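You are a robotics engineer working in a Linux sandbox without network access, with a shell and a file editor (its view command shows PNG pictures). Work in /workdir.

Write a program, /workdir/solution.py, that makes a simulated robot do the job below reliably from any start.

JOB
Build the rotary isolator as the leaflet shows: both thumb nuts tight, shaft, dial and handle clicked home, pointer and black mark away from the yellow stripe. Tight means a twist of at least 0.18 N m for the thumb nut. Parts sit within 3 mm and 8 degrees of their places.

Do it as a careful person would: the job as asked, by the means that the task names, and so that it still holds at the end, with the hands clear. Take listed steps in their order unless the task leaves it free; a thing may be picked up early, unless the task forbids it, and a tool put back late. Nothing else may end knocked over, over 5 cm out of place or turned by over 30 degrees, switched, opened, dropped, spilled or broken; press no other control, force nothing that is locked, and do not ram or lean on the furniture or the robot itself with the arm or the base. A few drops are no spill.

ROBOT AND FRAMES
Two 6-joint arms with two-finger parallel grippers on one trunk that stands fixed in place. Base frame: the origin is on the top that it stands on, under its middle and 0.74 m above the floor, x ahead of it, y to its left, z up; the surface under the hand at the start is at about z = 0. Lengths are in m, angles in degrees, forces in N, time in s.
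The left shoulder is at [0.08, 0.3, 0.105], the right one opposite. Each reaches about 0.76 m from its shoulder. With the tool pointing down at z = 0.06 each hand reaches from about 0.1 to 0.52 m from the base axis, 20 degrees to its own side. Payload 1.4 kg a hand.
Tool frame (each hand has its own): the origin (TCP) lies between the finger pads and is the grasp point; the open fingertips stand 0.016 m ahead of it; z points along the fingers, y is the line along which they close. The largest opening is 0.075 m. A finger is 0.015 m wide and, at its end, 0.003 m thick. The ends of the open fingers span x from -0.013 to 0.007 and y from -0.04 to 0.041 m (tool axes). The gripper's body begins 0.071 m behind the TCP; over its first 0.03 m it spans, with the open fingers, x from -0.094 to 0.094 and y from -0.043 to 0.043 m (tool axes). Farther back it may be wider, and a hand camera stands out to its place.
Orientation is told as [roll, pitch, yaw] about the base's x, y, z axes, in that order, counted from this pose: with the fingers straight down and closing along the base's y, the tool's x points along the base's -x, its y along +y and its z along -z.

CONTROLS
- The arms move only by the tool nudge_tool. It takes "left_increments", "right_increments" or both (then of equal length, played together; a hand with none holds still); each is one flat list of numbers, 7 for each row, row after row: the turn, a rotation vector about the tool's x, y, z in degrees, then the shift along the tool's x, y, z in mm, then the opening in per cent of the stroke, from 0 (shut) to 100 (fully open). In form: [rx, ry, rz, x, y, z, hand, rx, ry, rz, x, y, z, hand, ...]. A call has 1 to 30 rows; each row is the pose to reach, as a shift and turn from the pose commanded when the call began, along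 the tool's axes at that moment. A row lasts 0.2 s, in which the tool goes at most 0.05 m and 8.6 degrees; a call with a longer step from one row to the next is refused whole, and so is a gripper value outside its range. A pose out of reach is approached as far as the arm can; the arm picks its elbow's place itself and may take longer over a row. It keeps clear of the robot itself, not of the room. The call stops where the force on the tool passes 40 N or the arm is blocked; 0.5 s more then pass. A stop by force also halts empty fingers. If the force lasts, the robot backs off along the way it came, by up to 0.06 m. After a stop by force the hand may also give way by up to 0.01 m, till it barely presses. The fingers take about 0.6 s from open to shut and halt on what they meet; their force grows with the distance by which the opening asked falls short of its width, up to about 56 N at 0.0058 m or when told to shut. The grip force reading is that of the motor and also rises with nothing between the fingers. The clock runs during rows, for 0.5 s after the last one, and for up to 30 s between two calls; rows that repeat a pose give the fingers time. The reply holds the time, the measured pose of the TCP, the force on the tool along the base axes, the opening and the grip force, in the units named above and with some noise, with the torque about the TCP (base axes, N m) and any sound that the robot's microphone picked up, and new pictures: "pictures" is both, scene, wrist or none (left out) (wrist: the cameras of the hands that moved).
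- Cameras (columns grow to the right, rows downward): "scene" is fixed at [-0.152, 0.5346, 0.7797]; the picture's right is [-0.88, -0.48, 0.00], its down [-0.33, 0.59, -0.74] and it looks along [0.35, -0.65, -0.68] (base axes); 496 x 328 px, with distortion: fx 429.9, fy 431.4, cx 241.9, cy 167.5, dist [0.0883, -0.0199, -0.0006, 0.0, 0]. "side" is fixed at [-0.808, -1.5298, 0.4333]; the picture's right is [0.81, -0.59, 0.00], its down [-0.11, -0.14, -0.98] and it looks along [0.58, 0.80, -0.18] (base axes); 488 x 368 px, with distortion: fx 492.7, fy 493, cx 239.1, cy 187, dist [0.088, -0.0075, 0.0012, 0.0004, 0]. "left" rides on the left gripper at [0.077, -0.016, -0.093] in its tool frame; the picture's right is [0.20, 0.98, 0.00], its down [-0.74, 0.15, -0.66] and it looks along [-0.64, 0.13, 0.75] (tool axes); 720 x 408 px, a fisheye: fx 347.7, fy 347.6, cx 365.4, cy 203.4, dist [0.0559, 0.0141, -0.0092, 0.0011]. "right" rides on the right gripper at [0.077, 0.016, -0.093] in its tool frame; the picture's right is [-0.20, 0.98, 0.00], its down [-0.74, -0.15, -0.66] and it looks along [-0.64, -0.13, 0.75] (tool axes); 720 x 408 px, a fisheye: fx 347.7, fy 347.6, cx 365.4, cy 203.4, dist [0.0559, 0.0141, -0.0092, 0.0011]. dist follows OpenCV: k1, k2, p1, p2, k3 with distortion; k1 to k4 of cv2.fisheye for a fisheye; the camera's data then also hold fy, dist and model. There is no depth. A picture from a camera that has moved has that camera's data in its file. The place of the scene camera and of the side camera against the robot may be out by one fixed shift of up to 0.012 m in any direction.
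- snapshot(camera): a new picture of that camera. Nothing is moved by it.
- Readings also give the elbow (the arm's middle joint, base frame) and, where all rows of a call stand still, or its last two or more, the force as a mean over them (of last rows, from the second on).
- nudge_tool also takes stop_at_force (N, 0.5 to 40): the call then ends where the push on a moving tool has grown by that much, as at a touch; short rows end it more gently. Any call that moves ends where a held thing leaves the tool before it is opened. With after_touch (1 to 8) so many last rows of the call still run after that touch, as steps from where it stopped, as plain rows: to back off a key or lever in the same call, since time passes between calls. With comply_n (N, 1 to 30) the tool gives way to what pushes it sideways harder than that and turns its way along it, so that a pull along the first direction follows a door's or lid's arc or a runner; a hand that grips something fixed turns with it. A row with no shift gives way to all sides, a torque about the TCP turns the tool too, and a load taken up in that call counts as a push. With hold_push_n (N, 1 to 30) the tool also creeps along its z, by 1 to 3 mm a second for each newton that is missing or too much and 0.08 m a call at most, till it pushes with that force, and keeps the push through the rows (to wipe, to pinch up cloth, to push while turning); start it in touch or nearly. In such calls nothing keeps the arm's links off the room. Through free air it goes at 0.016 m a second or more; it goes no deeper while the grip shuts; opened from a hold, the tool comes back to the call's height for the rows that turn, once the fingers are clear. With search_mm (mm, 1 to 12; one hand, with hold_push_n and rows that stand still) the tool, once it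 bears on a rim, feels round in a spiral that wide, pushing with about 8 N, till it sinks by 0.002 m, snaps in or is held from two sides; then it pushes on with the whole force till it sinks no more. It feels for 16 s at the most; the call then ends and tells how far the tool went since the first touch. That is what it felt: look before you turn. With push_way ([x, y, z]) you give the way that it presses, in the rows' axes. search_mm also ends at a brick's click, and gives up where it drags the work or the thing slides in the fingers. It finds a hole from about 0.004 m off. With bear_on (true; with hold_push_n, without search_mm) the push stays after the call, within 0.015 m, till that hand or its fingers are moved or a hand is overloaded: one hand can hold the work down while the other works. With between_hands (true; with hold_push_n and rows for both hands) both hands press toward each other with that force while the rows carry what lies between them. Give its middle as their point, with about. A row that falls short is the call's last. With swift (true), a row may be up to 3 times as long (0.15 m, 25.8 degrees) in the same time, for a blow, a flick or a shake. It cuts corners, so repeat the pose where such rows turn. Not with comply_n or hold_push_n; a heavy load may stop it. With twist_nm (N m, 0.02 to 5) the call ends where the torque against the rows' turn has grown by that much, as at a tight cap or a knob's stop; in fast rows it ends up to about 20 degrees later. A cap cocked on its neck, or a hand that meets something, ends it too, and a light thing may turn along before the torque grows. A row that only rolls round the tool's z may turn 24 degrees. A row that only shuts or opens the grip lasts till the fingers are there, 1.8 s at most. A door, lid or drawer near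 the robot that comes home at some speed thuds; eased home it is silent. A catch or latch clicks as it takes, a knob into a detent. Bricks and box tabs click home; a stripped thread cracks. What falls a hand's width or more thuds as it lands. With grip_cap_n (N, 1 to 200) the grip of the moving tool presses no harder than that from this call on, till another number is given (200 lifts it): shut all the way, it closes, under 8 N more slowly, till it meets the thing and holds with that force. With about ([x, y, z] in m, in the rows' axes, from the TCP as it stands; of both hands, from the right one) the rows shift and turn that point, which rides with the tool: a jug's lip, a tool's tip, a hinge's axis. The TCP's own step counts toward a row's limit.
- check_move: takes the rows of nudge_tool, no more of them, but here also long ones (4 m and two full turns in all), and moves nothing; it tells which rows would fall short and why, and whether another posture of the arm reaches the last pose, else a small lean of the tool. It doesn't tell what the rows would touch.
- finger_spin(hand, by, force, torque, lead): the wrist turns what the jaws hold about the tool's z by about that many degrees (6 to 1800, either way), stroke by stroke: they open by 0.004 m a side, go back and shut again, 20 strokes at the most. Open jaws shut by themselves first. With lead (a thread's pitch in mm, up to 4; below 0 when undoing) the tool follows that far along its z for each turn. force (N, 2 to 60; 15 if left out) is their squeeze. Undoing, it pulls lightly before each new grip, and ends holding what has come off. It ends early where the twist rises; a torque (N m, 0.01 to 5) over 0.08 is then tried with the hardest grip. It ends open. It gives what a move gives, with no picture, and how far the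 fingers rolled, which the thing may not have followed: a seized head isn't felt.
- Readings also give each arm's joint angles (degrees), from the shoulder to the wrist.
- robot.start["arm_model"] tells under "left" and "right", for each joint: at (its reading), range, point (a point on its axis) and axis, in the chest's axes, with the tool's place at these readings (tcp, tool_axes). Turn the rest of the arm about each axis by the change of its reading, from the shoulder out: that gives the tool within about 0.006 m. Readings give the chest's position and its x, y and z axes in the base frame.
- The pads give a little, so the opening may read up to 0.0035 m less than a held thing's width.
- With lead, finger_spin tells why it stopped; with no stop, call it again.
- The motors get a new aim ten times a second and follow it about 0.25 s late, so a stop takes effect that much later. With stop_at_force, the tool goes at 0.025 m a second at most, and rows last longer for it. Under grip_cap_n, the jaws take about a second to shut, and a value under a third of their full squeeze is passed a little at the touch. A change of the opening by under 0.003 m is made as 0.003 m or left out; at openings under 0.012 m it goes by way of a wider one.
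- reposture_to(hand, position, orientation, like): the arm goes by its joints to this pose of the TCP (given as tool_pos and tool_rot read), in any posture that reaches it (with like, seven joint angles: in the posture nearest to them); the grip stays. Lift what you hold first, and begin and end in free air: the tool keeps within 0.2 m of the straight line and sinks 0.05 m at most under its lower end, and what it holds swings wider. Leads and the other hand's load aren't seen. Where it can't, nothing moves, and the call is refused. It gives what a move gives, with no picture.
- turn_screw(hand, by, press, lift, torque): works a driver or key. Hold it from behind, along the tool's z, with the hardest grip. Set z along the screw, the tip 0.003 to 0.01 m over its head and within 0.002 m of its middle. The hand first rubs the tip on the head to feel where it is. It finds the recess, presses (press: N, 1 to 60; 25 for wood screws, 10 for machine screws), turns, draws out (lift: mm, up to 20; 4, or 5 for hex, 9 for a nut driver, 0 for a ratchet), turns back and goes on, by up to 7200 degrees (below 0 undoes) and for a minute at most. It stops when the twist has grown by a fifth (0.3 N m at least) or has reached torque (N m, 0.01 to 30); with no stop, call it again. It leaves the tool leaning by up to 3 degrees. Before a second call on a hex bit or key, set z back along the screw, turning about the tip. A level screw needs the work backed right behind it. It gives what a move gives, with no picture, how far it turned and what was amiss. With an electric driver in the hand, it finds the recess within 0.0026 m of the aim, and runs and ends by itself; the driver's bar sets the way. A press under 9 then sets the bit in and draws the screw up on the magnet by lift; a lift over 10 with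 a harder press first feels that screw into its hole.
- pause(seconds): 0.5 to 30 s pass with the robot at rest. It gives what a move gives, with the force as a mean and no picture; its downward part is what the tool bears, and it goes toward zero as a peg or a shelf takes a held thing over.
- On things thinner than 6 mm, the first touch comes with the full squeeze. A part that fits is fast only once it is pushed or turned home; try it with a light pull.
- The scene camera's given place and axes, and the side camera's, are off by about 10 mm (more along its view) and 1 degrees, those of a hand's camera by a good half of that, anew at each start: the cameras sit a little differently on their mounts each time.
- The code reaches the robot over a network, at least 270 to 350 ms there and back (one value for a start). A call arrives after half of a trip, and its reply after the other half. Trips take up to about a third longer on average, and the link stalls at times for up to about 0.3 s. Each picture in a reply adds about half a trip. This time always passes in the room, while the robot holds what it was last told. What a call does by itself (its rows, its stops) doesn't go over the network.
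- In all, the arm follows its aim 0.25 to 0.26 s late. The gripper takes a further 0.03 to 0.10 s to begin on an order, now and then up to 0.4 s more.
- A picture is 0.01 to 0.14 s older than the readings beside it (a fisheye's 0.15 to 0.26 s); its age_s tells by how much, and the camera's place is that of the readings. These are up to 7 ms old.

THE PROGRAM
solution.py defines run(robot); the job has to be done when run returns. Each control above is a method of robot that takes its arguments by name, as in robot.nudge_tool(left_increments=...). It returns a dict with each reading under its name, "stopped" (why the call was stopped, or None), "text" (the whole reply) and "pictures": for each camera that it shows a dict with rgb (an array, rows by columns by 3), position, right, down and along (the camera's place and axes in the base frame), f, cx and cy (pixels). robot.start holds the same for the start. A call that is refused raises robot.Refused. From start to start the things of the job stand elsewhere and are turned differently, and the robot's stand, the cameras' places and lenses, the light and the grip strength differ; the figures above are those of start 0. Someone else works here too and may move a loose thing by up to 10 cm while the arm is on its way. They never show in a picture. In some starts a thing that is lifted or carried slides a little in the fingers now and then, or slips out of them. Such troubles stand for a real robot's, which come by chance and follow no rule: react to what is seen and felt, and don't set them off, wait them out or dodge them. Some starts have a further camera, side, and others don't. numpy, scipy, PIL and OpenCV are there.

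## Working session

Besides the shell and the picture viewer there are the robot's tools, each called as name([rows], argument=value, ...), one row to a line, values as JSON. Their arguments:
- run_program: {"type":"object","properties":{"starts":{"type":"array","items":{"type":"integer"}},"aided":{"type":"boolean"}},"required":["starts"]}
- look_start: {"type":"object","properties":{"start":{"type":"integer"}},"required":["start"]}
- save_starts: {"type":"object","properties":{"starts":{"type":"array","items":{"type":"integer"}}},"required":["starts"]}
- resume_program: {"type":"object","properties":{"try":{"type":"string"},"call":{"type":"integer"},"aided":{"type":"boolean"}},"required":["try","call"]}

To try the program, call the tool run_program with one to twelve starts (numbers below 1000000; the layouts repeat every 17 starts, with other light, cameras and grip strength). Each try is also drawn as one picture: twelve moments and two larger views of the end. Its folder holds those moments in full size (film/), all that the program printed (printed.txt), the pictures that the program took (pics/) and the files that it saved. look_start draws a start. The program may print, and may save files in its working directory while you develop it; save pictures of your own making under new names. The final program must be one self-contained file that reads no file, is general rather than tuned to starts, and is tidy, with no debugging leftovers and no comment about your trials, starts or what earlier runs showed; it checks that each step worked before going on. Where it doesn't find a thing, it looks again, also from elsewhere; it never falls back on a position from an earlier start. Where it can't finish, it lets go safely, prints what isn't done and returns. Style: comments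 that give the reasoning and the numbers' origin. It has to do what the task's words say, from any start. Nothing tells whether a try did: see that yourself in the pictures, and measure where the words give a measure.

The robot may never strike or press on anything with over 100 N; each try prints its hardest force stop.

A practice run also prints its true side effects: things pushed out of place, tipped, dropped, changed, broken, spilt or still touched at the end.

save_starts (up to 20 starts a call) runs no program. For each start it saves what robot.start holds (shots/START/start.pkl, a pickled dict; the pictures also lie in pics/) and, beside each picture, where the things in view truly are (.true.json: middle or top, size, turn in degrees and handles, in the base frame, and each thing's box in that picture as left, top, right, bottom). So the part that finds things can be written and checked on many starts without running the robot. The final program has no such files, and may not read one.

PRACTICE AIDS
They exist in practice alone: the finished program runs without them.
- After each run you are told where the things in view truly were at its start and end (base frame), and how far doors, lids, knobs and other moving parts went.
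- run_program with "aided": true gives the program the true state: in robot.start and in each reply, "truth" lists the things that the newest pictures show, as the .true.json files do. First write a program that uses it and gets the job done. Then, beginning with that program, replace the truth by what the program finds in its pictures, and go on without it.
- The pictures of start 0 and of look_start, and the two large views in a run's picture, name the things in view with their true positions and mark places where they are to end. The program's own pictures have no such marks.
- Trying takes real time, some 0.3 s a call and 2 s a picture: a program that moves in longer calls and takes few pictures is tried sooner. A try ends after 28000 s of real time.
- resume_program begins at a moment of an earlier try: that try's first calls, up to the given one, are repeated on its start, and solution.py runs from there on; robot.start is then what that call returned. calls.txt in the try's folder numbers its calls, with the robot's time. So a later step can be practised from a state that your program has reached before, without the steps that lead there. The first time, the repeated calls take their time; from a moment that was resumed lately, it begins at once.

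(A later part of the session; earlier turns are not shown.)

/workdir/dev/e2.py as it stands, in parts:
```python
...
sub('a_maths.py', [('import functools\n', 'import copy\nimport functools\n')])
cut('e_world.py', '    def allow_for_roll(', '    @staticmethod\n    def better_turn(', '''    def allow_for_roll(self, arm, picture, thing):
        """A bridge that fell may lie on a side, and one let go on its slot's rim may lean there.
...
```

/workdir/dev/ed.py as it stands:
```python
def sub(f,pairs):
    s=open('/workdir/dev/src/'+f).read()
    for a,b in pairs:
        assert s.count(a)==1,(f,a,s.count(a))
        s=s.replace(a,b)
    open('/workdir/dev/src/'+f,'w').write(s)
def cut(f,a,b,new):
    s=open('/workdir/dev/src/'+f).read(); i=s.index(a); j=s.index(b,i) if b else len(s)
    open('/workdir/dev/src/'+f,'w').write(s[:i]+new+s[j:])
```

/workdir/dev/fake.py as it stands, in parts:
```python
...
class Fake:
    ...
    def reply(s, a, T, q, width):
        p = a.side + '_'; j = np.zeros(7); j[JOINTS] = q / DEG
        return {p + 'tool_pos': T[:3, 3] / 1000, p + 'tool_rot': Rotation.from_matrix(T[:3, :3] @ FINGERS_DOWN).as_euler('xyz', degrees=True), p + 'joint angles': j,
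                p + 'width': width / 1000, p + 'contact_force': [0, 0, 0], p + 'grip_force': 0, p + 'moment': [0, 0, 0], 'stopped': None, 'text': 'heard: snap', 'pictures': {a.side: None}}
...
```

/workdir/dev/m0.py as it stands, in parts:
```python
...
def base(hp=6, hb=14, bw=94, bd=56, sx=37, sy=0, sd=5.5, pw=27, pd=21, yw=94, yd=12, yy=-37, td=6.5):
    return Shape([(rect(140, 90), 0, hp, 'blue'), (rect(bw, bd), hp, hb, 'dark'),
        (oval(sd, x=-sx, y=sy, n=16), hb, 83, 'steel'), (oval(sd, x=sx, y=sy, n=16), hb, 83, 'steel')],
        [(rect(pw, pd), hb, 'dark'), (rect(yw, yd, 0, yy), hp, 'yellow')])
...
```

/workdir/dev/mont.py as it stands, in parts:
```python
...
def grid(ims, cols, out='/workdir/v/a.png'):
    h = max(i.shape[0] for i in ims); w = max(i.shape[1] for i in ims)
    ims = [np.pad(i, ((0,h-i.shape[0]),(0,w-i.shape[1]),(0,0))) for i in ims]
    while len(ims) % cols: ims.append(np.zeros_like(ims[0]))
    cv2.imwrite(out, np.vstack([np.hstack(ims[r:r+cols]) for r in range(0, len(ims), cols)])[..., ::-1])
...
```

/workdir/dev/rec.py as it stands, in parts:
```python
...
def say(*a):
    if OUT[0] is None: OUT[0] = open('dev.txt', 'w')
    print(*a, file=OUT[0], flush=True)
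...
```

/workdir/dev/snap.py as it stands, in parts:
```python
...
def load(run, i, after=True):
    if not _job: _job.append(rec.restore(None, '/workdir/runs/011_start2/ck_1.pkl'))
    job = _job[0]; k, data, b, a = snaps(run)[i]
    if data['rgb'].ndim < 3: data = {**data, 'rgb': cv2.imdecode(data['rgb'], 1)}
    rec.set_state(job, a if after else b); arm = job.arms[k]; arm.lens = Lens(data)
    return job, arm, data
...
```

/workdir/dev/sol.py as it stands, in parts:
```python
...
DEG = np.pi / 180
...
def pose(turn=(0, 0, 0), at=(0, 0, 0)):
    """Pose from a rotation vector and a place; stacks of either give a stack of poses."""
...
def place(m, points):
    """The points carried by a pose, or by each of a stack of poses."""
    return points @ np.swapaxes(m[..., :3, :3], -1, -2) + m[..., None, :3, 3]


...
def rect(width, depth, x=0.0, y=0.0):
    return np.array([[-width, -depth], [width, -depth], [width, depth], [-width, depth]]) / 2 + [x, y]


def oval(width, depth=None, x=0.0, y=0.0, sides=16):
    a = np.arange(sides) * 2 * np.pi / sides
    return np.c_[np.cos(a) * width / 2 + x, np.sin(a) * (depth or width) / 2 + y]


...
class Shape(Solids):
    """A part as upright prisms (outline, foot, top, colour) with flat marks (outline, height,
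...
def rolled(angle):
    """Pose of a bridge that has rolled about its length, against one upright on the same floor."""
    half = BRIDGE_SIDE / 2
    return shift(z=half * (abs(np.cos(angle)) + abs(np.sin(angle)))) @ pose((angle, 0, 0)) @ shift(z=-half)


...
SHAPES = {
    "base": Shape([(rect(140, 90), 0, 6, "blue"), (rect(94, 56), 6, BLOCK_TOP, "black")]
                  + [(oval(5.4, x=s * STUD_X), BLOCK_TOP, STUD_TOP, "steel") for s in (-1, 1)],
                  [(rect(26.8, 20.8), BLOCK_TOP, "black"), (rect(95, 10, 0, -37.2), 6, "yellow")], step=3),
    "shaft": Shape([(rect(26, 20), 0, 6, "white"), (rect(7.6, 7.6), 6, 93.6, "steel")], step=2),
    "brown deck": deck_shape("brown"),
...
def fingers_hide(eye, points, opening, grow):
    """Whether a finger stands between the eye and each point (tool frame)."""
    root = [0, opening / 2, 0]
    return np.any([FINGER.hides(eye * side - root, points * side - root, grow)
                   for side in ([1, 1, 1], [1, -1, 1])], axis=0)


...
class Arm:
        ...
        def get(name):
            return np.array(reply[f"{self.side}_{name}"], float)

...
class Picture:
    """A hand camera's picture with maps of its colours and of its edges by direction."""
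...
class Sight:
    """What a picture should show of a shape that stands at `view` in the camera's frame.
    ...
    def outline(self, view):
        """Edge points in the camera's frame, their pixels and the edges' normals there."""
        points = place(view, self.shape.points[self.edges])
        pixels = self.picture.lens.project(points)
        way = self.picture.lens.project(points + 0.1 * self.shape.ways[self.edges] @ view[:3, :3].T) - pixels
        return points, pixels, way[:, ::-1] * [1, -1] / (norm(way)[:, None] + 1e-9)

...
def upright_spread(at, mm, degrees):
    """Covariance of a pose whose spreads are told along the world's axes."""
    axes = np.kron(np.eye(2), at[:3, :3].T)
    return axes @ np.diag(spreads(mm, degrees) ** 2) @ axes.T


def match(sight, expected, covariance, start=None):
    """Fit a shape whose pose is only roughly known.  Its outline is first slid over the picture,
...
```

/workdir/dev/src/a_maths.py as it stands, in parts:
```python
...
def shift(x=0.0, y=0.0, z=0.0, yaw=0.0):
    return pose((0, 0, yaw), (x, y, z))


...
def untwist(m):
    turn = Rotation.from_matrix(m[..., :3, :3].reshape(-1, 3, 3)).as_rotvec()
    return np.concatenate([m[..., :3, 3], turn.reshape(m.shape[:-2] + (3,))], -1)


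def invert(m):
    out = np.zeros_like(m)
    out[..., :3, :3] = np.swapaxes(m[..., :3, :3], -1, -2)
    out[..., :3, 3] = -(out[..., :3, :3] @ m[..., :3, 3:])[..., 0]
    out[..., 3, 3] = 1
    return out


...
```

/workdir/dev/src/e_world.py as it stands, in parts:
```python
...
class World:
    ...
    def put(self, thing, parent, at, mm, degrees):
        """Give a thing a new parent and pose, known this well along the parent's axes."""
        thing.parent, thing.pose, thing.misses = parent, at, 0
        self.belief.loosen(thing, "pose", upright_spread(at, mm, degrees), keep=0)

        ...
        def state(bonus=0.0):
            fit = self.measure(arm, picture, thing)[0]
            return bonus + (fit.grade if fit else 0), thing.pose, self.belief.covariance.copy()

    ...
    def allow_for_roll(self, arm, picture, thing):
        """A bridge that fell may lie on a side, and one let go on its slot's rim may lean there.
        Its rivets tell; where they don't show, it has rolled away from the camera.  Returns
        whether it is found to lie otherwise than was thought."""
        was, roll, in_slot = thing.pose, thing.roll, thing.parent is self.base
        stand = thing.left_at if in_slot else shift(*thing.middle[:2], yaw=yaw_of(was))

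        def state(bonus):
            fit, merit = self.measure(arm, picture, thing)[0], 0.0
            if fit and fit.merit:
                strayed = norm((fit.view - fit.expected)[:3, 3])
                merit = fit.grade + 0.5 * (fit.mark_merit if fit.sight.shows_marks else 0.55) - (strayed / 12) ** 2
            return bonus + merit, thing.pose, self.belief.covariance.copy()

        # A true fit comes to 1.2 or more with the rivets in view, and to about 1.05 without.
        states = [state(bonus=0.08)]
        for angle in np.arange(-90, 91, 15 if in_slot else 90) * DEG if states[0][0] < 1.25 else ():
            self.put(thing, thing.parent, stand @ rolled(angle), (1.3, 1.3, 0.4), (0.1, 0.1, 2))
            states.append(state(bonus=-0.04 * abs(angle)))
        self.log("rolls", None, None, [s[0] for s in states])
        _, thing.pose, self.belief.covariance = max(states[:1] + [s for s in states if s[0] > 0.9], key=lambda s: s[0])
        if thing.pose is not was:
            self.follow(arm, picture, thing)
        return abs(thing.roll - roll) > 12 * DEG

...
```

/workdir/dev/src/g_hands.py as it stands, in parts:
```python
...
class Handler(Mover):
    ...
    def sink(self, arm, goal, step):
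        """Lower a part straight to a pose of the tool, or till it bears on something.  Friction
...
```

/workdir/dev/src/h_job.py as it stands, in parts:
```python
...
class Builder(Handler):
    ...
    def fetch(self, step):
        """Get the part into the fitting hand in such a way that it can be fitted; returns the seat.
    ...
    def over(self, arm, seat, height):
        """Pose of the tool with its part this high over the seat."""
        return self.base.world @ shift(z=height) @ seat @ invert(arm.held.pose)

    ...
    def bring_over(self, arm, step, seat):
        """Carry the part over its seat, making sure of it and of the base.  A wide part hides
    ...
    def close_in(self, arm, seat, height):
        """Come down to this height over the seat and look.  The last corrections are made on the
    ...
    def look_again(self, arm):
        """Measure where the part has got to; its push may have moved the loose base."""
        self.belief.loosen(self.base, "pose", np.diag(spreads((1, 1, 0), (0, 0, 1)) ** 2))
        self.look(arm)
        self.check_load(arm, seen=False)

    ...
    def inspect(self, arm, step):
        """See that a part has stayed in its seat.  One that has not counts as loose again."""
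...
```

View /workdir/v/a.png

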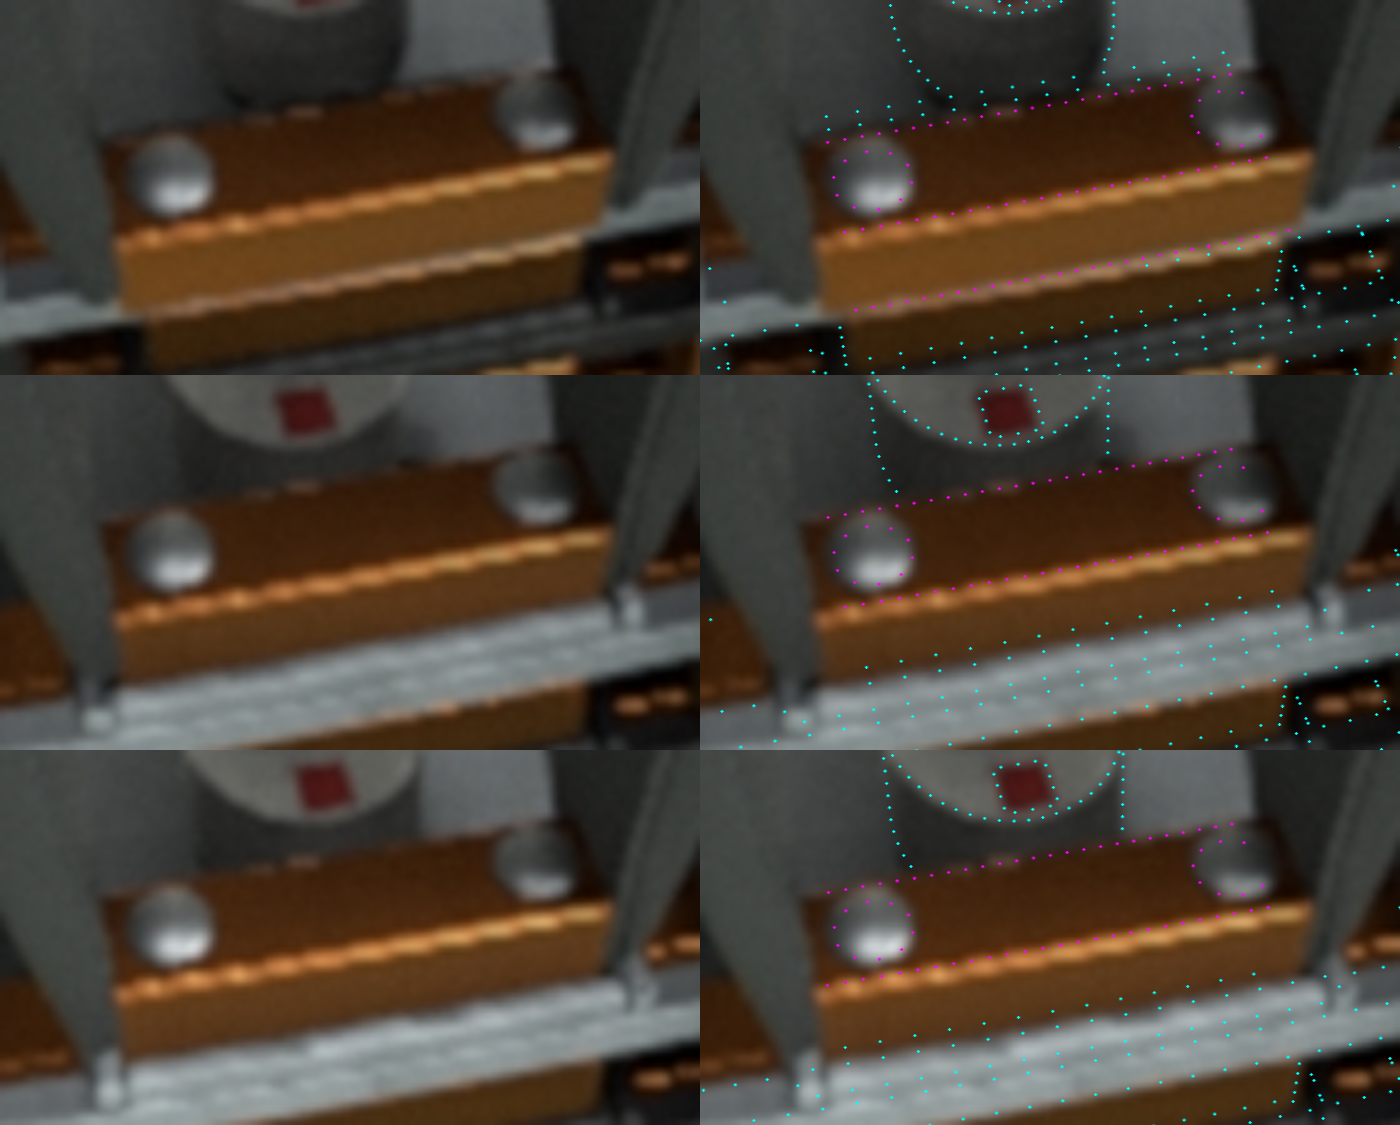

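```bash
cd /workdir/dev; grep -n "TIP_Z =" src/*.py; python - <<'EOF'
import json,glob
f=sorted(glob.glob('/workdir/shots/*/pics/*right.true.json')+glob.glob('/workdir/shots/*/*right.true.json'))[0]; print(f); print(open(f).read()[:500])
EOF
sed -n 1,26p rec.py | cut -c1-200; grep -E "^(held|slides|shut)" ../runs/040_start60/dev.txt | uniq | cut -c1-120
```

```text
src/b_shapes.py:194:TIP_Z = 16.0
/workdir/shots/0/pics/000_right.true.json
{"time_s": 0.0, "things": [{"name": "contact deck", "centre": [0.058, -0.145, 0.008], "size": [0.094, 0.056, 0.016], "yaw": -56.0, "tilt": 0, "foot_top_z": [0.0, 0.016]}, {"name": "contact bridge", "centre": [0.332, -0.11, 0.005], "size": [0.036, 0.009, 0.01], "yaw": -144.0, "tilt": 0, "foot_top_z": [0.0, 0.01], "box": [608, -96, 662, -28]}, {"name": "switch cam", "centre": [0.177, -0.389, 0.006], "size": [0.019, 0.026, 0.011], "yaw": 169.0, "tilt": 0, "foot_top_z": [0.0, 0.011]}, {"name": "cont
import cv2, pickle, time, numpy as np, sol
class Rec:
    """records every call"""
    def __init__(s, r): s.r = r; s.start = r.start; s.Refused = r.Refused; s.base_calls = 0; s.log = [('start', {}, r.start)]
    def __getattr__(s, n):
        def f(**kw):
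            t = time.time(); o = getattr(s.r, n)(**kw); s.log.append((n, kw, {**o, 'pictures': None, 'wall': (t, time.time())}))
            h = [l for l in o['text'].split('\n') if l.startswith(('heard', 'stopped'))]
            if h: say('CALL', s.base_calls + len(s.log) - 1, o.get('clock'), ' | '.join(h)[:140])
            return o
        return f
    def save(s): pickle.dump(s.log, open('log.pkl', 'wb'))
OUT = [None]
def say(*a):
    if OUT[0] is None: OUT[0] = open('dev.txt', 'w')
    print(*a, file=OUT[0], flush=True)
def brief(t): return ' | '.join(l for l in t.split('\n') if not l.startswith(('left_', 'right_', 'chest', 'clock', 'right joints', 'left joints')))
def log(self, what, side, fit, *a, **k):
    f = lambda v: brief(v) if isinstance(v, str) else np.round(v, 2) if not isinstance(v, (bool, tuple, type(None))) else v
    if fit is None: say(what, side or '', *[f(v) for v in a]); return
    say(f'  {what:14s} {side[0]} m={fit.merit:.2f} e={fit.edge_merit:.2f} b={fit.body_merit:.2f} k={fit.mark_merit:.2f}',
        (f'n={len(fit.sight.edges)} r={np.linalg.norm(fit.view[:3,3]):.0f}' if fit.merit else ''), *[f(v) for v in a], *[f(v) for v in k.values()])
sol.World.log = log
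import os, sys, traceback
np.set_printoptions(linewidth=200, suppress=True, precision=2)
def checkpoint(job, name):
shut  34.9 52.9
held  [  2.4    0.03  19.24 -97.49 -97.7   45.51]
held  [  2.39   0.02  19.23 -97.55 -97.58  45.46]
shut  34.9 52.9
slides  [0.82 0.82]
held  [  -1.39   -0.42   23.84 -123.89 -122.37    9.62]
held  [  -1.53   -0.6    23.92 -124.25 -122.93    9.05]
slides  [0.79 0.78]
held  [  -1.21   -0.7    23.53 -124.06 -122.84    9.25]
held  [  -1.48   -0.79   23.78 -124.05 -123.3     8.52]
held  [  -1.35   -0.8    23.64 -124.01 -123.2     8.69]
held  [  -1.33   -0.82   23.62 -123.94 -123.22    8.64]
held  [  -1.29   -0.83   23.58 -123.95 -123.18    8.7 ]
held  [  -1.28   -0.84   23.56 -123.9  -123.21    8.66]
```

```bash
cd /workdir/dev; cat >> exps.py <<'EOF'
def probes(job, R):
    step = job.steps[job.done]; arm = job.fitter
    try: job.inspect(arm, step)
    except Trouble: pass
    seat = job.fetch(step); job.bring_over(arm, step, seat)
    def truth():
        out = []
        for t in arm.reply.get('truth') or []:
            if t['name'] == 'contact bridge' and t['centre'][2] > 0.05 or t['name'] == 'contact deck' and t['centre'][2] > 0.05:
                out.append((t['name'][8:], t['centre'], t['foot_top_z'], t['tilt']))
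        return out
    rec.say('T held', untwist(arm.held.pose)[:3])
    for y in (-4.5, -3, -1.5, 0, 1, 2, 3, -4.5, 2):
        aim = shift(y=y) @ seat
        job.close_in(arm, aim, 4.5)
        job.sink(arm, job.over(arm, aim, -4), 1.3)
        a = (arm.read[2, 3], arm.force[2])
        job.look_again(arm)
        rec.say('T', y, np.array(a), np.array([arm.read[2, 3], arm.force[2]]), untwist(invert(job.base.world) @ arm.held.world)[:3], truth())
        job.look_again(arm)
        rec.say('T   again', np.array([arm.read[2, 3], arm.force[2]]), untwist(invert(job.base.world) @ arm.held.world)[:3], truth())
EOF
echo '{"ck":"039_start60/ck_10.pkl","redo":1,"exp":"probes"}' > cfg.json
```

```text
(no output)
```

resume_program(try="039_start60", call=399, aided=true)

```text
start 60: the program ran to its end; ended at 810 s after 3 calls; force stops 0; side effects: none; picture: runs/041_start60/film.png
truly, at the start (base frame, m): contact deck middle [0.378, -0.006, 0.008], turned 10.0 degrees; contact bridge middle [0.399, -0.145, 0.005], turned 129.0 degrees; switch cam middle [0.411, -0.376, 0.006], turned 174.0 degrees; contact deck middle [0.17, -0.11, 0.008], turned -134.0 degrees; contact bridge middle [0.399, -0.309, 0.005], turned 66.0 degrees; switch cam middle [0.263, -0.406, 0.006], turned -73.0 degrees; contact deck middle [0.143, 0.059, 0.008], turned 89.0 degrees; contact bridge middle [0.242, -0.355, 0.005], turned -106.0 degrees; switch cam middle [0.349, -0.441, 0.006], turned -99.0 degrees; end plate middle [0.302, 0.209, 0.007], turned 140.0 degrees; square shaft middle [0.277, -0.025, 0.047], turned -114.0 degrees; thumb nut middle [0.335, -0.332, 0.007], turned -24.0 degrees; thumb nut middle [0.306, -0.554, 0.007], turned -122.0 degrees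; dial plate middle [0.186, -0.422, 0.012], turned 101.0 degrees; switch handle middle [0.151, -0.281, 0.015], turned -119.0 degrees; isolator base middle [0.295, -0.15, 0.042], turned -90.0 degrees
truly, at the end (base frame, m): contact deck middle [0.295, -0.15, 0.024], turned -90.0 degrees; contact deck middle [0.295, -0.15, 0.04], turned -90.0 degrees; contact bridge middle [0.275, -0.149, 0.041], turned 90.0 degrees; contact deck middle [0.296, -0.149, 0.056], turned -90.0 degrees; contact bridge middle [0.276, -0.149, 0.058], turned -90.0 degrees; switch cam middle [0.295, -0.15, 0.058], turned -90.0 degrees; end plate middle [0.302, 0.209, 0.007], turned 140.0 degrees; square shaft middle [0.295, -0.15, 0.057], turned 90.0 degrees; thumb nut middle [0.335, -0.332, 0.007], turned -24.0 degrees; thumb nut middle [0.306, -0.554, 0.007], turned -122.0 degrees; dial plate middle [0.186, -0.422, 0.012], turned 101.0 degrees; switch handle middle [0.151, -0.281, 0.015], turned -119.0 degrees; isolator base middle [0.295, -0.15, 0.042], turned -90.0 degrees; leaflet middle [0.588, -0.182, 0.133], turned -97.0 degrees
STOP the bridge does not lie as it should
done 9 cpu 9 wall 18 MB 204
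```

```bash
cd /workdir/dev; grep -E "^T " ../runs/041_start60/dev.txt | cut -c1-220
```

```text
(no output)
```

```bash
cd /workdir/dev; grep -E "^(rolls|fitted|move)" ../runs/041_start60/dev.txt | cut -c1-220; cat > e3.py <<'EOF'
from ed import *
sub('e_world.py', [('''            self.put(thing, thing.parent, stand @ rolled(angle), (1.3, 1.3, 0.4), (0.1, 0.1, 2))
            states.append(state(bonus=-0.04 * abs(angle)))
''', '''            if not (roll and 5 * DEG < abs(angle - roll) < 35 * DEG):       # too alike to be told apart
                self.put(thing, thing.parent, stand @ rolled(angle), (1.3, 1.3, 0.4), (0.1, 0.1, 2))
                states.append(state(bonus=-0.04 * abs(angle)))
''')])
EOF
python e3.py; bash build.sh
```

```text
rolls  [0.72 0.82 0.79 0.7  0.63 0.81 0.68 0.67 0.82 0.95 0.95 1.09 0.94 0.93]
fitted  True [ 0.38  3.76  3.95 60.01  0.13  0.22] []
move  bridge right (0.0, 90, -10, 0, 0, 0) 5.75 [ 268. -301.] 40.19
rolls  [1.08 0.92 0.79 0.83 0.68 0.68 0.8  0.68 0.74 0.84 0.98 0.93 1.1  0.94]
```

resume_program(try="039_start60", call=399, aided=true)

```text
start 60: the program ran to its end; ended at 1014 s after 121 calls; force stops 0; side effects: is deck3 is still touched; is bridge3 is still touched; picture: runs/042_start60/film.png
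truly, at the start (base frame, m): contact deck middle [0.378, -0.006, 0.008], turned 10.0 degrees; contact bridge middle [0.399, -0.145, 0.005], turned 129.0 degrees; switch cam middle [0.411, -0.376, 0.006], turned 174.0 degrees; contact deck middle [0.17, -0.11, 0.008], turned -134.0 degrees; contact bridge middle [0.399, -0.309, 0.005], turned 66.0 degrees; switch cam middle [0.263, -0.406, 0.006], turned -73.0 degrees; contact deck middle [0.143, 0.059, 0.008], turned 89.0 degrees; contact bridge middle [0.242, -0.355, 0.005], turned -106.0 degrees; switch cam middle [0.349, -0.441, 0.006], turned -99.0 degrees; end plate middle [0.302, 0.209, 0.007], turned 140.0 degrees; square shaft middle [0.277, -0.025, 0.047], turned -114.0 degrees; thumb nut middle [0.335, -0.332, 0.007], turned -24.0 degrees; thumb nut middle [0.306, -0.554, 0.007], turned -122.0 degrees; dial plate middle [0.186, -0.422, 0.012], turned 101.0 degrees; switch handle middle [0.151, -0.281, 0.015], turned -119.0 degrees; isolator base middle [0.295, -0.15, 0.042], turned -90.0 degrees
truly, at the end (base frame, m): contact deck middle [0.295, -0.15, 0.024], turned -90.0 degrees; contact bridge middle [0.274, -0.15, 0.025], turned -90.0 degrees; contact deck middle [0.296, -0.15, 0.04], turned -90.0 degrees; contact bridge middle [0.275, -0.149, 0.041], turned 90.0 degrees; contact deck middle [0.295, -0.149, 0.056], turned -91.0 degrees; contact bridge middle [0.273, -0.148, 0.058], turned -90.0 degrees; switch cam middle [0.295, -0.15, 0.058], turned -90.0 degrees; end plate middle [0.302, 0.209, 0.007], turned 140.0 degrees; square shaft middle [0.295, -0.15, 0.057], turned 90.0 degrees; thumb nut middle [0.335, -0.332, 0.007], turned -24.0 degrees; thumb nut middle [0.306, -0.554, 0.007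], turned -122.0 degrees; dial plate middle [0.186, -0.422, 0.012], turned 101.0 degrees; switch handle middle [0.151, -0.281, 0.015], turned -119.0 degrees; isolator base middle [0.295, -0.15, 0.042], turned -90.0 degrees; leaflet middle [0.588, -0.182, 0.133], turned -97.0 degrees
done 9 cpu 27 wall 361 MB 211
```

```bash
cd /workdir/dev; grep -E "^T " ../runs/042_start60/dev.txt | cut -c1-220
```

```text
T held [-2.45 -0.62 24.55]
T -4.5 [72.2  7.2] [72.4  1.4] [ -0.64 -24.86  49.89] [('deck', [0.296, -0.149, 0.056], [0.048, 0.064], 0), ('bridge', [0.267, -0.148, 0.06], [0.054, 0.065], 8)]
T   again [72.4 -0.2] [ -0.74 -24.84  50.05] [('deck', [0.296, -0.149, 0.056], [0.048, 0.064], 0), ('bridge', [0.267, -0.148, 0.06], [0.054, 0.065], 8)]
T -3 [72.6  6. ] [73.  -0.4] [  0.21 -23.58  50.25] [('deck', [0.296, -0.149, 0.056], [0.048, 0.064], 0), ('bridge', [0.268, -0.149, 0.06], [0.054, 0.065], 7)]
T   again [73.1 -0.4] [  0.12 -23.43  50.35] [('deck', [0.296, -0.149, 0.056], [0.048, 0.064], 0), ('bridge', [0.268, -0.149, 0.06], [0.055, 0.065], 7)]
T -1.5 [72.  12.5] [72.3  8.7] [ -0.99 -23.05  50.03] [('deck', [0.296, -0.149, 0.056], [0.048, 0.064], 0), ('bridge', [0.269, -0.148, 0.06], [0.054, 0.065], 7)]
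T   again [72.3  7.2] [ -1.11 -23.11  50.02] [('deck', [0.296, -0.149, 0.056], [0.048, 0.064], 0), ('bridge', [0.269, -0.148, 0.06], [0.054, 0.065], 7)]
T 0 [70.5  2.9] [70.7  2.2] [ -0.15 -17.79  48.44] [('deck', [0.296, -0.149, 0.056], [0.048, 0.064], 0), ('bridge', [0.274, -0.149, 0.058], [0.053, 0.063], 8)]
T   again [70.7  0.4] [ -0.16 -17.79  48.46] [('deck', [0.296, -0.149, 0.056], [0.048, 0.064], 0), ('bridge', [0.274, -0.149, 0.058], [0.053, 0.063], 8)]
T 1 [72.5 11.9] [72.9  5.5] [ -0.8  -20.01  50.46] [('deck', [0.295, -0.149, 0.056], [0.048, 0.064], 0), ('bridge', [0.272, -0.148, 0.06], [0.055, 0.065], 7)]
T   again [73.   5.1] [ -0.89 -20.03  50.59] [('deck', [0.295, -0.149, 0.056], [0.048, 0.064], 0), ('bridge', [0.272, -0.148, 0.06], [0.055, 0.066], 7)]
T 2 [70.5  6.8] [70.6  3.6] [ -0.32 -17.99  48.46] [('deck', [0.295, -0.149, 0.056], [0.048, 0.064], 0), ('bridge', [0.274, -0.149, 0.058], [0.052, 0.063], 8)]
T   again [70.7  3.4] [ -0.33 -18.01  48.53] [('deck', [0.295, -0.149, 0.056], [0.048, 0.064], 0), ('bridge', [0.274, -0.149, 0.058], [0.052, 0.063], 8)]
T 3 [72.8  9.7] [73.4  1. ] [  1.7  -20.42  50.99] [('deck', [0.295, -0.149, 0.056], [0.048, 0.064], 0), ('bridge', [0.271, -0.151, 0.06], [0.055, 0.066], 7)]
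T   again [73.5  0.1] [  1.54 -20.47  51.11] [('deck', [0.295, -0.149, 0.056], [0.048, 0.064], 0), ('bridge', [0.271, -0.15, 0.06], [0.055, 0.066], 7)]
T -4.5 [71.7 10.1] [72.   5.4] [ -1.06 -24.5   50.06] [('deck', [0.295, -0.149, 0.056], [0.048, 0.064], 0), ('bridge', [0.267, -0.148, 0.06], [0.054, 0.065], 8)]
T   again [72.   4.7] [ -1.03 -24.53  50.06] [('deck', [0.295, -0.149, 0.056], [0.048, 0.064], 0), ('bridge', [0.267, -0.148, 0.06], [0.054, 0.065], 8)]
T 2 [70.5  7. ] [70.7  4.2] [ -0.41 -18.03  48.37] [('deck', [0.295, -0.149, 0.056], [0.048, 0.064], 0), ('bridge', [0.273, -0.148, 0.058], [0.052, 0.063], 8)]
T   again [70.7  3.9] [ -0.41 -18.    48.46] [('deck', [0.295, -0.149, 0.056], [0.048, 0.064], 0), ('bridge', [0.273, -0.148, 0.058], [0.052, 0.063], 8)]
```

```bash
cd /workdir/dev; cat > t50.py <<'EOF'
import snap, glob, re, sys, pickle
from sol import *
out=[]
for d in sorted(sum((glob.glob(f'/workdir/runs/{p}*') for p in sys.argv[1:]), [])):
    run = d.split('/')[-1]
    try: lines = open(d + '/dev.txt').read().split('\n')
    except Exception: continue
    key=None; shut=False; n=0
    for l in lines:
        if l.startswith('fetch  bridge (('): key = eval(l.split('((')[1].split(')')[0])
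        elif l.startswith(('fetch','move')): key=None
        if l.startswith('shut') and key: shut=True
        if l.startswith('PIC') and shut:
            pic=int(l.split()[1]); shut=False
            job, arm, data = snap.load(run, pic, after=False)
            if arm.held is None or arm.held.kind!='bridge': continue
            prior=arm.held.pose.copy()
            job, arm, data = snap.load(run, pic)
            out.append(dict(run=run,pic=pic,key=key,data=data,prior=prior,after=arm.held.pose.copy(),mount=arm.mount.copy(),opening=arm.opening))
pickle.dump(out,open('/tmp/held.pkl','wb'))
for lean in sorted({o['key'][2] for o in out}):
    ds=[]
    for o in out:
        if o['key'][2]==lean:
            d=untwist(o['after']@invert(o['prior'])); c=place(o['after'],np.array([[0,0,4.45]]))[0]-place(o['prior'],np.array([[0,0,4.45]]))[0]
            ds.append(f'{c[2]:.1f}/{d[4]/DEG:.0f}')
    print(lean,' '.join(ds))
EOF
python t50.py 036 037 039
```

```text
-30 0.4/-0
0 1.9/7 2.7/7 0.3/-1 2.6/7 -0.1/0 3.1/7 2.2/7 -0.1/-1 1.8/7 2.2/5 0.3/-0 0.1/-1 0.3/-0 2.5/6 1.6/6 0.3/1 3.6/7 0.2/0 2.5/7 2.0/6 0.4/1 0.2/1 3.5/6 2.6/8 0.5/-1 0.4/-1
10 -0.0/2 0.7/1 1.0/7 0.2/1 0.4/1 0.6/1 -0.3/-1 -0.4/-0 -0.6/2 0.6/0 -0.1/2 0.1/2 -0.2/2 0.7/6 0.5/-0 0.2/2 0.2/2 -0.1/1 -0.2/2 0.7/7 0.5/2 0.1/-2 0.1/-1 1.6/8 1.3/7 -0.8/1
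20 -0.1/-0 0.4/-0 0.1/2 0.2/1
25 0.0/1
30 -0.0/0 -0.2/-0 -0.1/-1 -0.0/-0 0.0/1 -0.4/0 0.2/-0 -0.0/0 -0.3/-0 0.1/0 -0.1/-1 0.0/1 -0.3/0 -0.0/0 -0.1/0 -0.1/-0 -0.2/-0 -0.3/1 -0.1/0 -0.2/1 -0.0/-0 0.3/0 -0.4/-1 0.3/-1 -0.1/0 0.2/-0 0.1/-1 -0.1/1 -0.5/-1 0.0/0 0.1/-1 -0.7/0 0.0/-1 -0.1/1 -0.1/-0
35 0.2/-0 -0.5/-0 -0.0/-1
```

```bash
cd /workdir/dev; cat > t51.py <<'EOF'
import pickle, sys, itertools
from sol import *
from multiprocessing import Pool
D=pickle.load(open('/tmp/held.pkl','rb'))
D=[o for o in D if o['key'][2]==0][:14]+[o for o in D if o['key'][2]==10][:10]+[o for o in D if o['key'][2]==30][:10]
for o in D: o['P']=Picture(o['data'])
def shape(w,h,rz,rd,rx):
    return Shape([(rect(36,w),0,h,'copper')],[(oval(rd,x=s*rx,sides=10),h+rz,'rivet') for s in (-1,1)],step=1.3)
def ev(p):
    S=shape(*p); res={}
    for o in D:
        mount=o['mount']; hidden=lambda pts: fingers_hide(mount[:3,3],place(mount,pts),o['opening'],1.0)
        view=invert(mount)@o['prior']; cov=upright_spread(o['prior'],(3,.5,3.5),(1.5,8,3))
        f=match(Sight(o['P'],S,view,hidden),view,cov)
        T=mount@f.view; c=place(T,np.array([[0,0,4.45]]))[0]-place(o['prior'],np.array([[0,0,4.45]]))[0]
        res.setdefault(o['key'][2],[]).append((c[0],c[2],untwist(T@invert(o['prior']))[4]/DEG,f.edge_merit))
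    return p,{k:(np.mean(v,0),np.std(v,0)) for k,v in res.items()}
if __name__=='__main__':
    ps=list(itertools.product(*eval(sys.argv[1])))
    for p,r in Pool(4).map(ev,ps):
        print(p,' | '.join(f'x{m[0]:.1f} z{m[1]:.1f}±{s[1]:.1f} r{m[2]:.1f}±{s[2]:.1f} e{m[3]:.2f}' for k,(m,s) in sorted(r.items())))
EOF
nproc; export OMP_NUM_THREADS=1; time python t51.py "[(8.9,),(8.9,),(0,0.4,0.8),(5.5,6),(13.4,13.8)]"
```

```text
2
(8.9, 8.9, 0, 5.5, 13.4) x-1.8 z2.4±1.1 r4.2±4.1 e0.79 | x-0.7 z0.9±0.8 r4.7±1.4 e0.81 | x0.5 z-0.9±1.8 r0.7±1.9 e0.79
(8.9, 8.9, 0, 5.5, 13.8) x-2.2 z2.9±1.3 r5.5±3.4 e0.80 | x-0.8 z1.1±0.7 r3.3±2.4 e0.80 | x0.3 z-0.6±1.6 r0.1±3.0 e0.80
(8.9, 8.9, 0, 6, 13.4) x-2.1 z2.8±0.9 r6.8±1.2 e0.83 | x-0.7 z0.9±0.8 r4.1±2.1 e0.81 | x0.4 z-0.7±1.8 r0.8±1.8 e0.80
(8.9, 8.9, 0, 6, 13.8) x-2.2 z3.0±1.0 r6.5±2.8 e0.82 | x-0.8 z1.0±0.7 r4.0±2.2 e0.82 | x0.3 z-0.6±1.6 r0.1±3.0 e0.83
(8.9, 8.9, 0.4, 5.5, 13.4) x-1.7 z2.2±1.1 r3.7±4.2 e0.80 | x-0.9 z1.2±0.8 r1.9±3.1 e0.81 | x-0.1 z0.0±1.1 r-1.1±2.9 e0.79
(8.9, 8.9, 0.4, 5.5, 13.8) x-1.9 z2.5±1.2 r4.3±4.1 e0.81 | x-0.9 z1.3±0.7 r1.9±3.1 e0.80 | x-0.2 z0.1±1.1 r-1.2±2.9 e0.81
(8.9, 8.9, 0.4, 6, 13.4) x-2.0 z2.7±1.1 r5.6±3.0 e0.82 | x-0.8 z1.0±0.8 r4.0±2.0 e0.83 | x0.2 z-0.4±1.5 r0.9±2.4 e0.78
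(8.9, 8.9, 0.4, 6, 13.8) x-2.1 z2.7±1.2 r4.9±3.8 e0.82 | x-0.9 z1.2±0.8 r2.6±3.1 e0.82 | x0.1 z-0.3±1.3 r0.1±1.7 e0.79
(8.9, 8.9, 0.8, 5.5, 13.4) x-1.5 z2.0±1.2 r1.6±4.0 e0.81 | x-0.9 z1.3±0.8 r0.9±2.8 e0.82 | x-0.1 z-0.1±1.4 r-1.4±2.7 e0.77
(8.9, 8.9, 0.8, 5.5, 13.8) x-1.9 z2.6±1.3 r3.6±4.2 e0.82 | x-1.0 z1.4±0.8 r0.8±2.8 e0.81 | x-0.5 z0.8±1.2 r-0.1±5.1 e0.77
(8.9, 8.9, 0.8, 6, 13.4) x-1.7 z2.3±1.1 r3.1±4.1 e0.83 | x-0.9 z1.3±0.8 r1.0±2.7 e0.83 | x-0.3 z0.4±0.7 r-0.5±4.2 e0.77
(8.9, 8.9, 0.8, 6, 13.8) x-1.9 z2.6±1.2 r3.6±4.1 e0.83 | x-1.0 z1.4±0.7 r0.9±2.7 e0.82 | x-0.4 z0.7±1.3 r-0.2±5.1 e0.78
real	0m6.030s
user	0m9.179s
sys	0m0.708s
```

```bash
cd /workdir/dev; export OMP_NUM_THREADS=1; python t51.py "[(8.9,9.3,9.6),(8.9,9.3),(0.3,0.7),(6,),(13.0,13.4)]"; cat > t52.py <<'EOF'
import pickle, mont
from sol import *
D=pickle.load(open('/tmp/held.pkl','rb')); ims=[]
for lean,ids in ((0,(0,3,9)),(10,(2,5)),(30,(1,))):
  for i in ids:
    o=[o for o in D if o['key'][2]==lean][i]; P=Picture(o['data']); S=SHAPES['bridge']; mount=o['mount']
    view=invert(mount)@o['prior']; hidden=lambda pts: fingers_hide(mount[:3,3],place(mount,pts),o['opening'],1.0)
    f=match(Sight(P,S,view,hidden),view,upright_spread(o['prior'],(.7,.4,.7),(.7,1,1.5)))
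    px=P.lens.size-1-f.sight.outline(f.view)[1]; u,v=px.mean(0).astype(int); s=6; x0,y0=u-60,v-24
    im=cv2.resize(o['data']['rgb'][::-1,::-1][y0:y0+48,x0:x0+120],None,fx=s,fy=s,interpolation=cv2.INTER_CUBIC)
    for a,b in (px-[x0,y0]+.5)*s-.5: cv2.circle(im,(int(a*8),int(b*8)),10,(0,255,255),-1,cv2.LINE_AA,3)
    ims.append(im)
mont.grid(ims,2)
EOF
python t52.py
```

```text
(8.9, 8.9, 0.3, 6, 13.0) x-1.7 z2.3±1.2 r4.7±3.8 e0.80 | x-0.6 z0.8±1.0 r4.1±2.0 e0.82 | x0.0 z-0.2±1.5 r-0.7±3.5 e0.79
(8.9, 8.9, 0.3, 6, 13.4) x-2.0 z2.6±1.1 r5.6±3.0 e0.82 | x-0.8 z1.1±0.7 r3.4±2.3 e0.83 | x0.3 z-0.6±1.6 r0.8±2.5 e0.78
(8.9, 8.9, 0.7, 6, 13.0) x-1.6 z2.1±1.1 r3.1±4.2 e0.82 | x-0.6 z0.8±0.9 r2.6±3.0 e0.83 | x-0.0 z-0.2±1.3 r-1.3±2.8 e0.78
(8.9, 8.9, 0.7, 6, 13.4) x-1.8 z2.4±1.2 r3.6±4.0 e0.82 | x-0.9 z1.2±0.8 r1.8±2.9 e0.83 | x-0.2 z0.4±1.1 r0.4±4.5 e0.77
(8.9, 9.3, 0.3, 6, 13.0) x-2.9 z4.1±1.5 r2.6±4.0 e0.79 | x-2.2 z3.4±1.0 r3.8±1.2 e0.80 | x-0.5 z0.8±1.2 r2.0±2.4 e0.81
(8.9, 9.3, 0.3, 6, 13.4) x-3.0 z4.3±1.4 r3.3±3.7 e0.81 | x-2.2 z3.3±0.9 r3.7±1.3 e0.83 | x-0.5 z1.0±1.1 r2.0±2.4 e0.81
(8.9, 9.3, 0.7, 6, 13.0) x-2.3 z3.2±1.4 r-0.4±3.5 e0.80 | x-2.2 z3.3±0.9 r1.4±2.7 e0.80 | x-0.6 z0.9±0.9 r-0.5±3.8 e0.78
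(8.9, 9.3, 0.7, 6, 13.4) x-2.4 z3.5±1.3 r0.2±3.6 e0.82 | x-2.3 z3.4±0.9 r0.7±3.1 e0.82 | x-0.6 z1.0±0.9 r0.5±3.5 e0.78
(9.3, 8.9, 0.3, 6, 13.0) x-3.5 z4.7±1.1 r3.9±4.4 e0.78 | x-1.9 z2.7±0.6 r4.0±3.2 e0.80 | x-0.3 z0.3±1.3 r1.0±1.7 e0.79
(9.3, 8.9, 0.3, 6, 13.4) x-3.5 z4.7±0.9 r4.6±4.3 e0.80 | x-1.9 z2.6±0.6 r4.6±3.0 e0.82 | x0.1 z-0.2±1.6 r1.9±1.8 e0.79
(9.3, 8.9, 0.7, 6, 13.0) x-3.3 z4.4±1.2 r3.3±4.4 e0.80 | x-1.9 z2.6±0.7 r3.0±3.2 e0.81 | x-0.3 z0.3±1.3 r0.3±2.5 e0.79
(9.3, 8.9, 0.7, 6, 13.4) x-3.3 z4.5±1.1 r3.4±4.4 e0.82 | x-2.2 z3.0±0.8 r2.1±2.8 e0.83 | x-0.4 z0.7±1.3 r3.9±5.2 e0.78
(9.3, 9.3, 0.3, 6, 13.0) x-4.8 z6.7±1.4 r2.1±4.2 e0.77 | x-3.7 z5.4±1.0 r5.0±1.2 e0.79 | x-0.9 z1.4±1.2 r2.8±2.4 e0.81
(9.3, 9.3, 0.3, 6, 13.4) x-4.7 z6.6±1.2 r2.8±4.3 e0.79 | x-3.7 z5.4±1.0 r4.9±1.2 e0.80 | x-1.1 z1.8±1.3 r2.4±2.2 e0.82
(9.3, 9.3, 0.7, 6, 13.0) x-4.5 z6.3±1.3 r1.1±3.8 e0.78 | x-3.9 z5.7±0.9 r2.5±2.9 e0.79 | x-0.7 z1.1±0.7 r1.4±3.9 e0.78
(9.3, 9.3, 0.7, 6, 13.4) x-4.5 z6.3±1.4 r1.4±4.1 e0.81 | x-3.7 z5.4±0.9 r3.3±2.7 e0.80 | x-0.8 z1.2±0.8 r2.4±3.4 e0.78
(9.6, 8.9, 0.3, 6, 13.0) x-4.9 z6.7±0.9 r5.0±4.4 e0.77 | x-2.7 z3.8±0.9 r6.2±2.7 e0.79 | x-0.6 z0.6±1.4 r1.7±1.6 e0.80
(9.6, 8.9, 0.3, 6, 13.4) x-4.8 z6.5±0.8 r4.8±4.2 e0.79 | x-2.9 z3.9±1.0 r6.0±2.4 e0.81 | x-0.4 z0.3±1.4 r2.2±2.3 e0.80
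(9.6, 8.9, 0.7, 6, 13.0) x-4.8 z6.5±1.0 r3.6±4.3 e0.78 | x-2.8 z3.8±1.0 r6.1±2.8 e0.79 | x-0.6 z0.7±1.3 r0.9±2.6 e0.79
(9.6, 8.9, 0.7, 6, 13.4) x-4.6 z6.3±0.9 r3.6±4.3 e0.80 | x-3.0 z4.2±0.8 r3.0±3.6 e0.81 | x-0.6 z0.8±1.0 r2.7±5.1 e0.80
(9.6, 9.3, 0.3, 6, 13.0) x-6.5 z9.1±1.1 r5.6±4.5 e0.76 | x-4.8 z7.0±1.0 r5.8±1.2 e0.78 | x-1.1 z1.7±1.3 r3.5±2.3 e0.81
(9.6, 9.3, 0.3, 6, 13.4) x-6.1 z8.6±1.2 r4.7±4.3 e0.77 | x-4.7 z6.8±1.0 r5.8±1.2 e0.80 | x-1.2 z1.8±1.4 r3.4±2.3 e0.82
(9.6, 9.3, 0.7, 6, 13.0) x-6.0 z8.4±1.3 r2.8±4.4 e0.76 | x-4.4 z6.2±1.9 r4.1±3.9 e0.77 | x-1.2 z1.8±1.2 r2.6±1.7 e0.77
(9.6, 9.3, 0.7, 6, 13.4) x-5.8 z8.2±1.2 r2.7±4.2 e0.78 | x-4.9 z7.1±1.0 r2.5±2.6 e0.78 | x-1.0 z1.6±0.8 r3.2±1.9 e0.78
```

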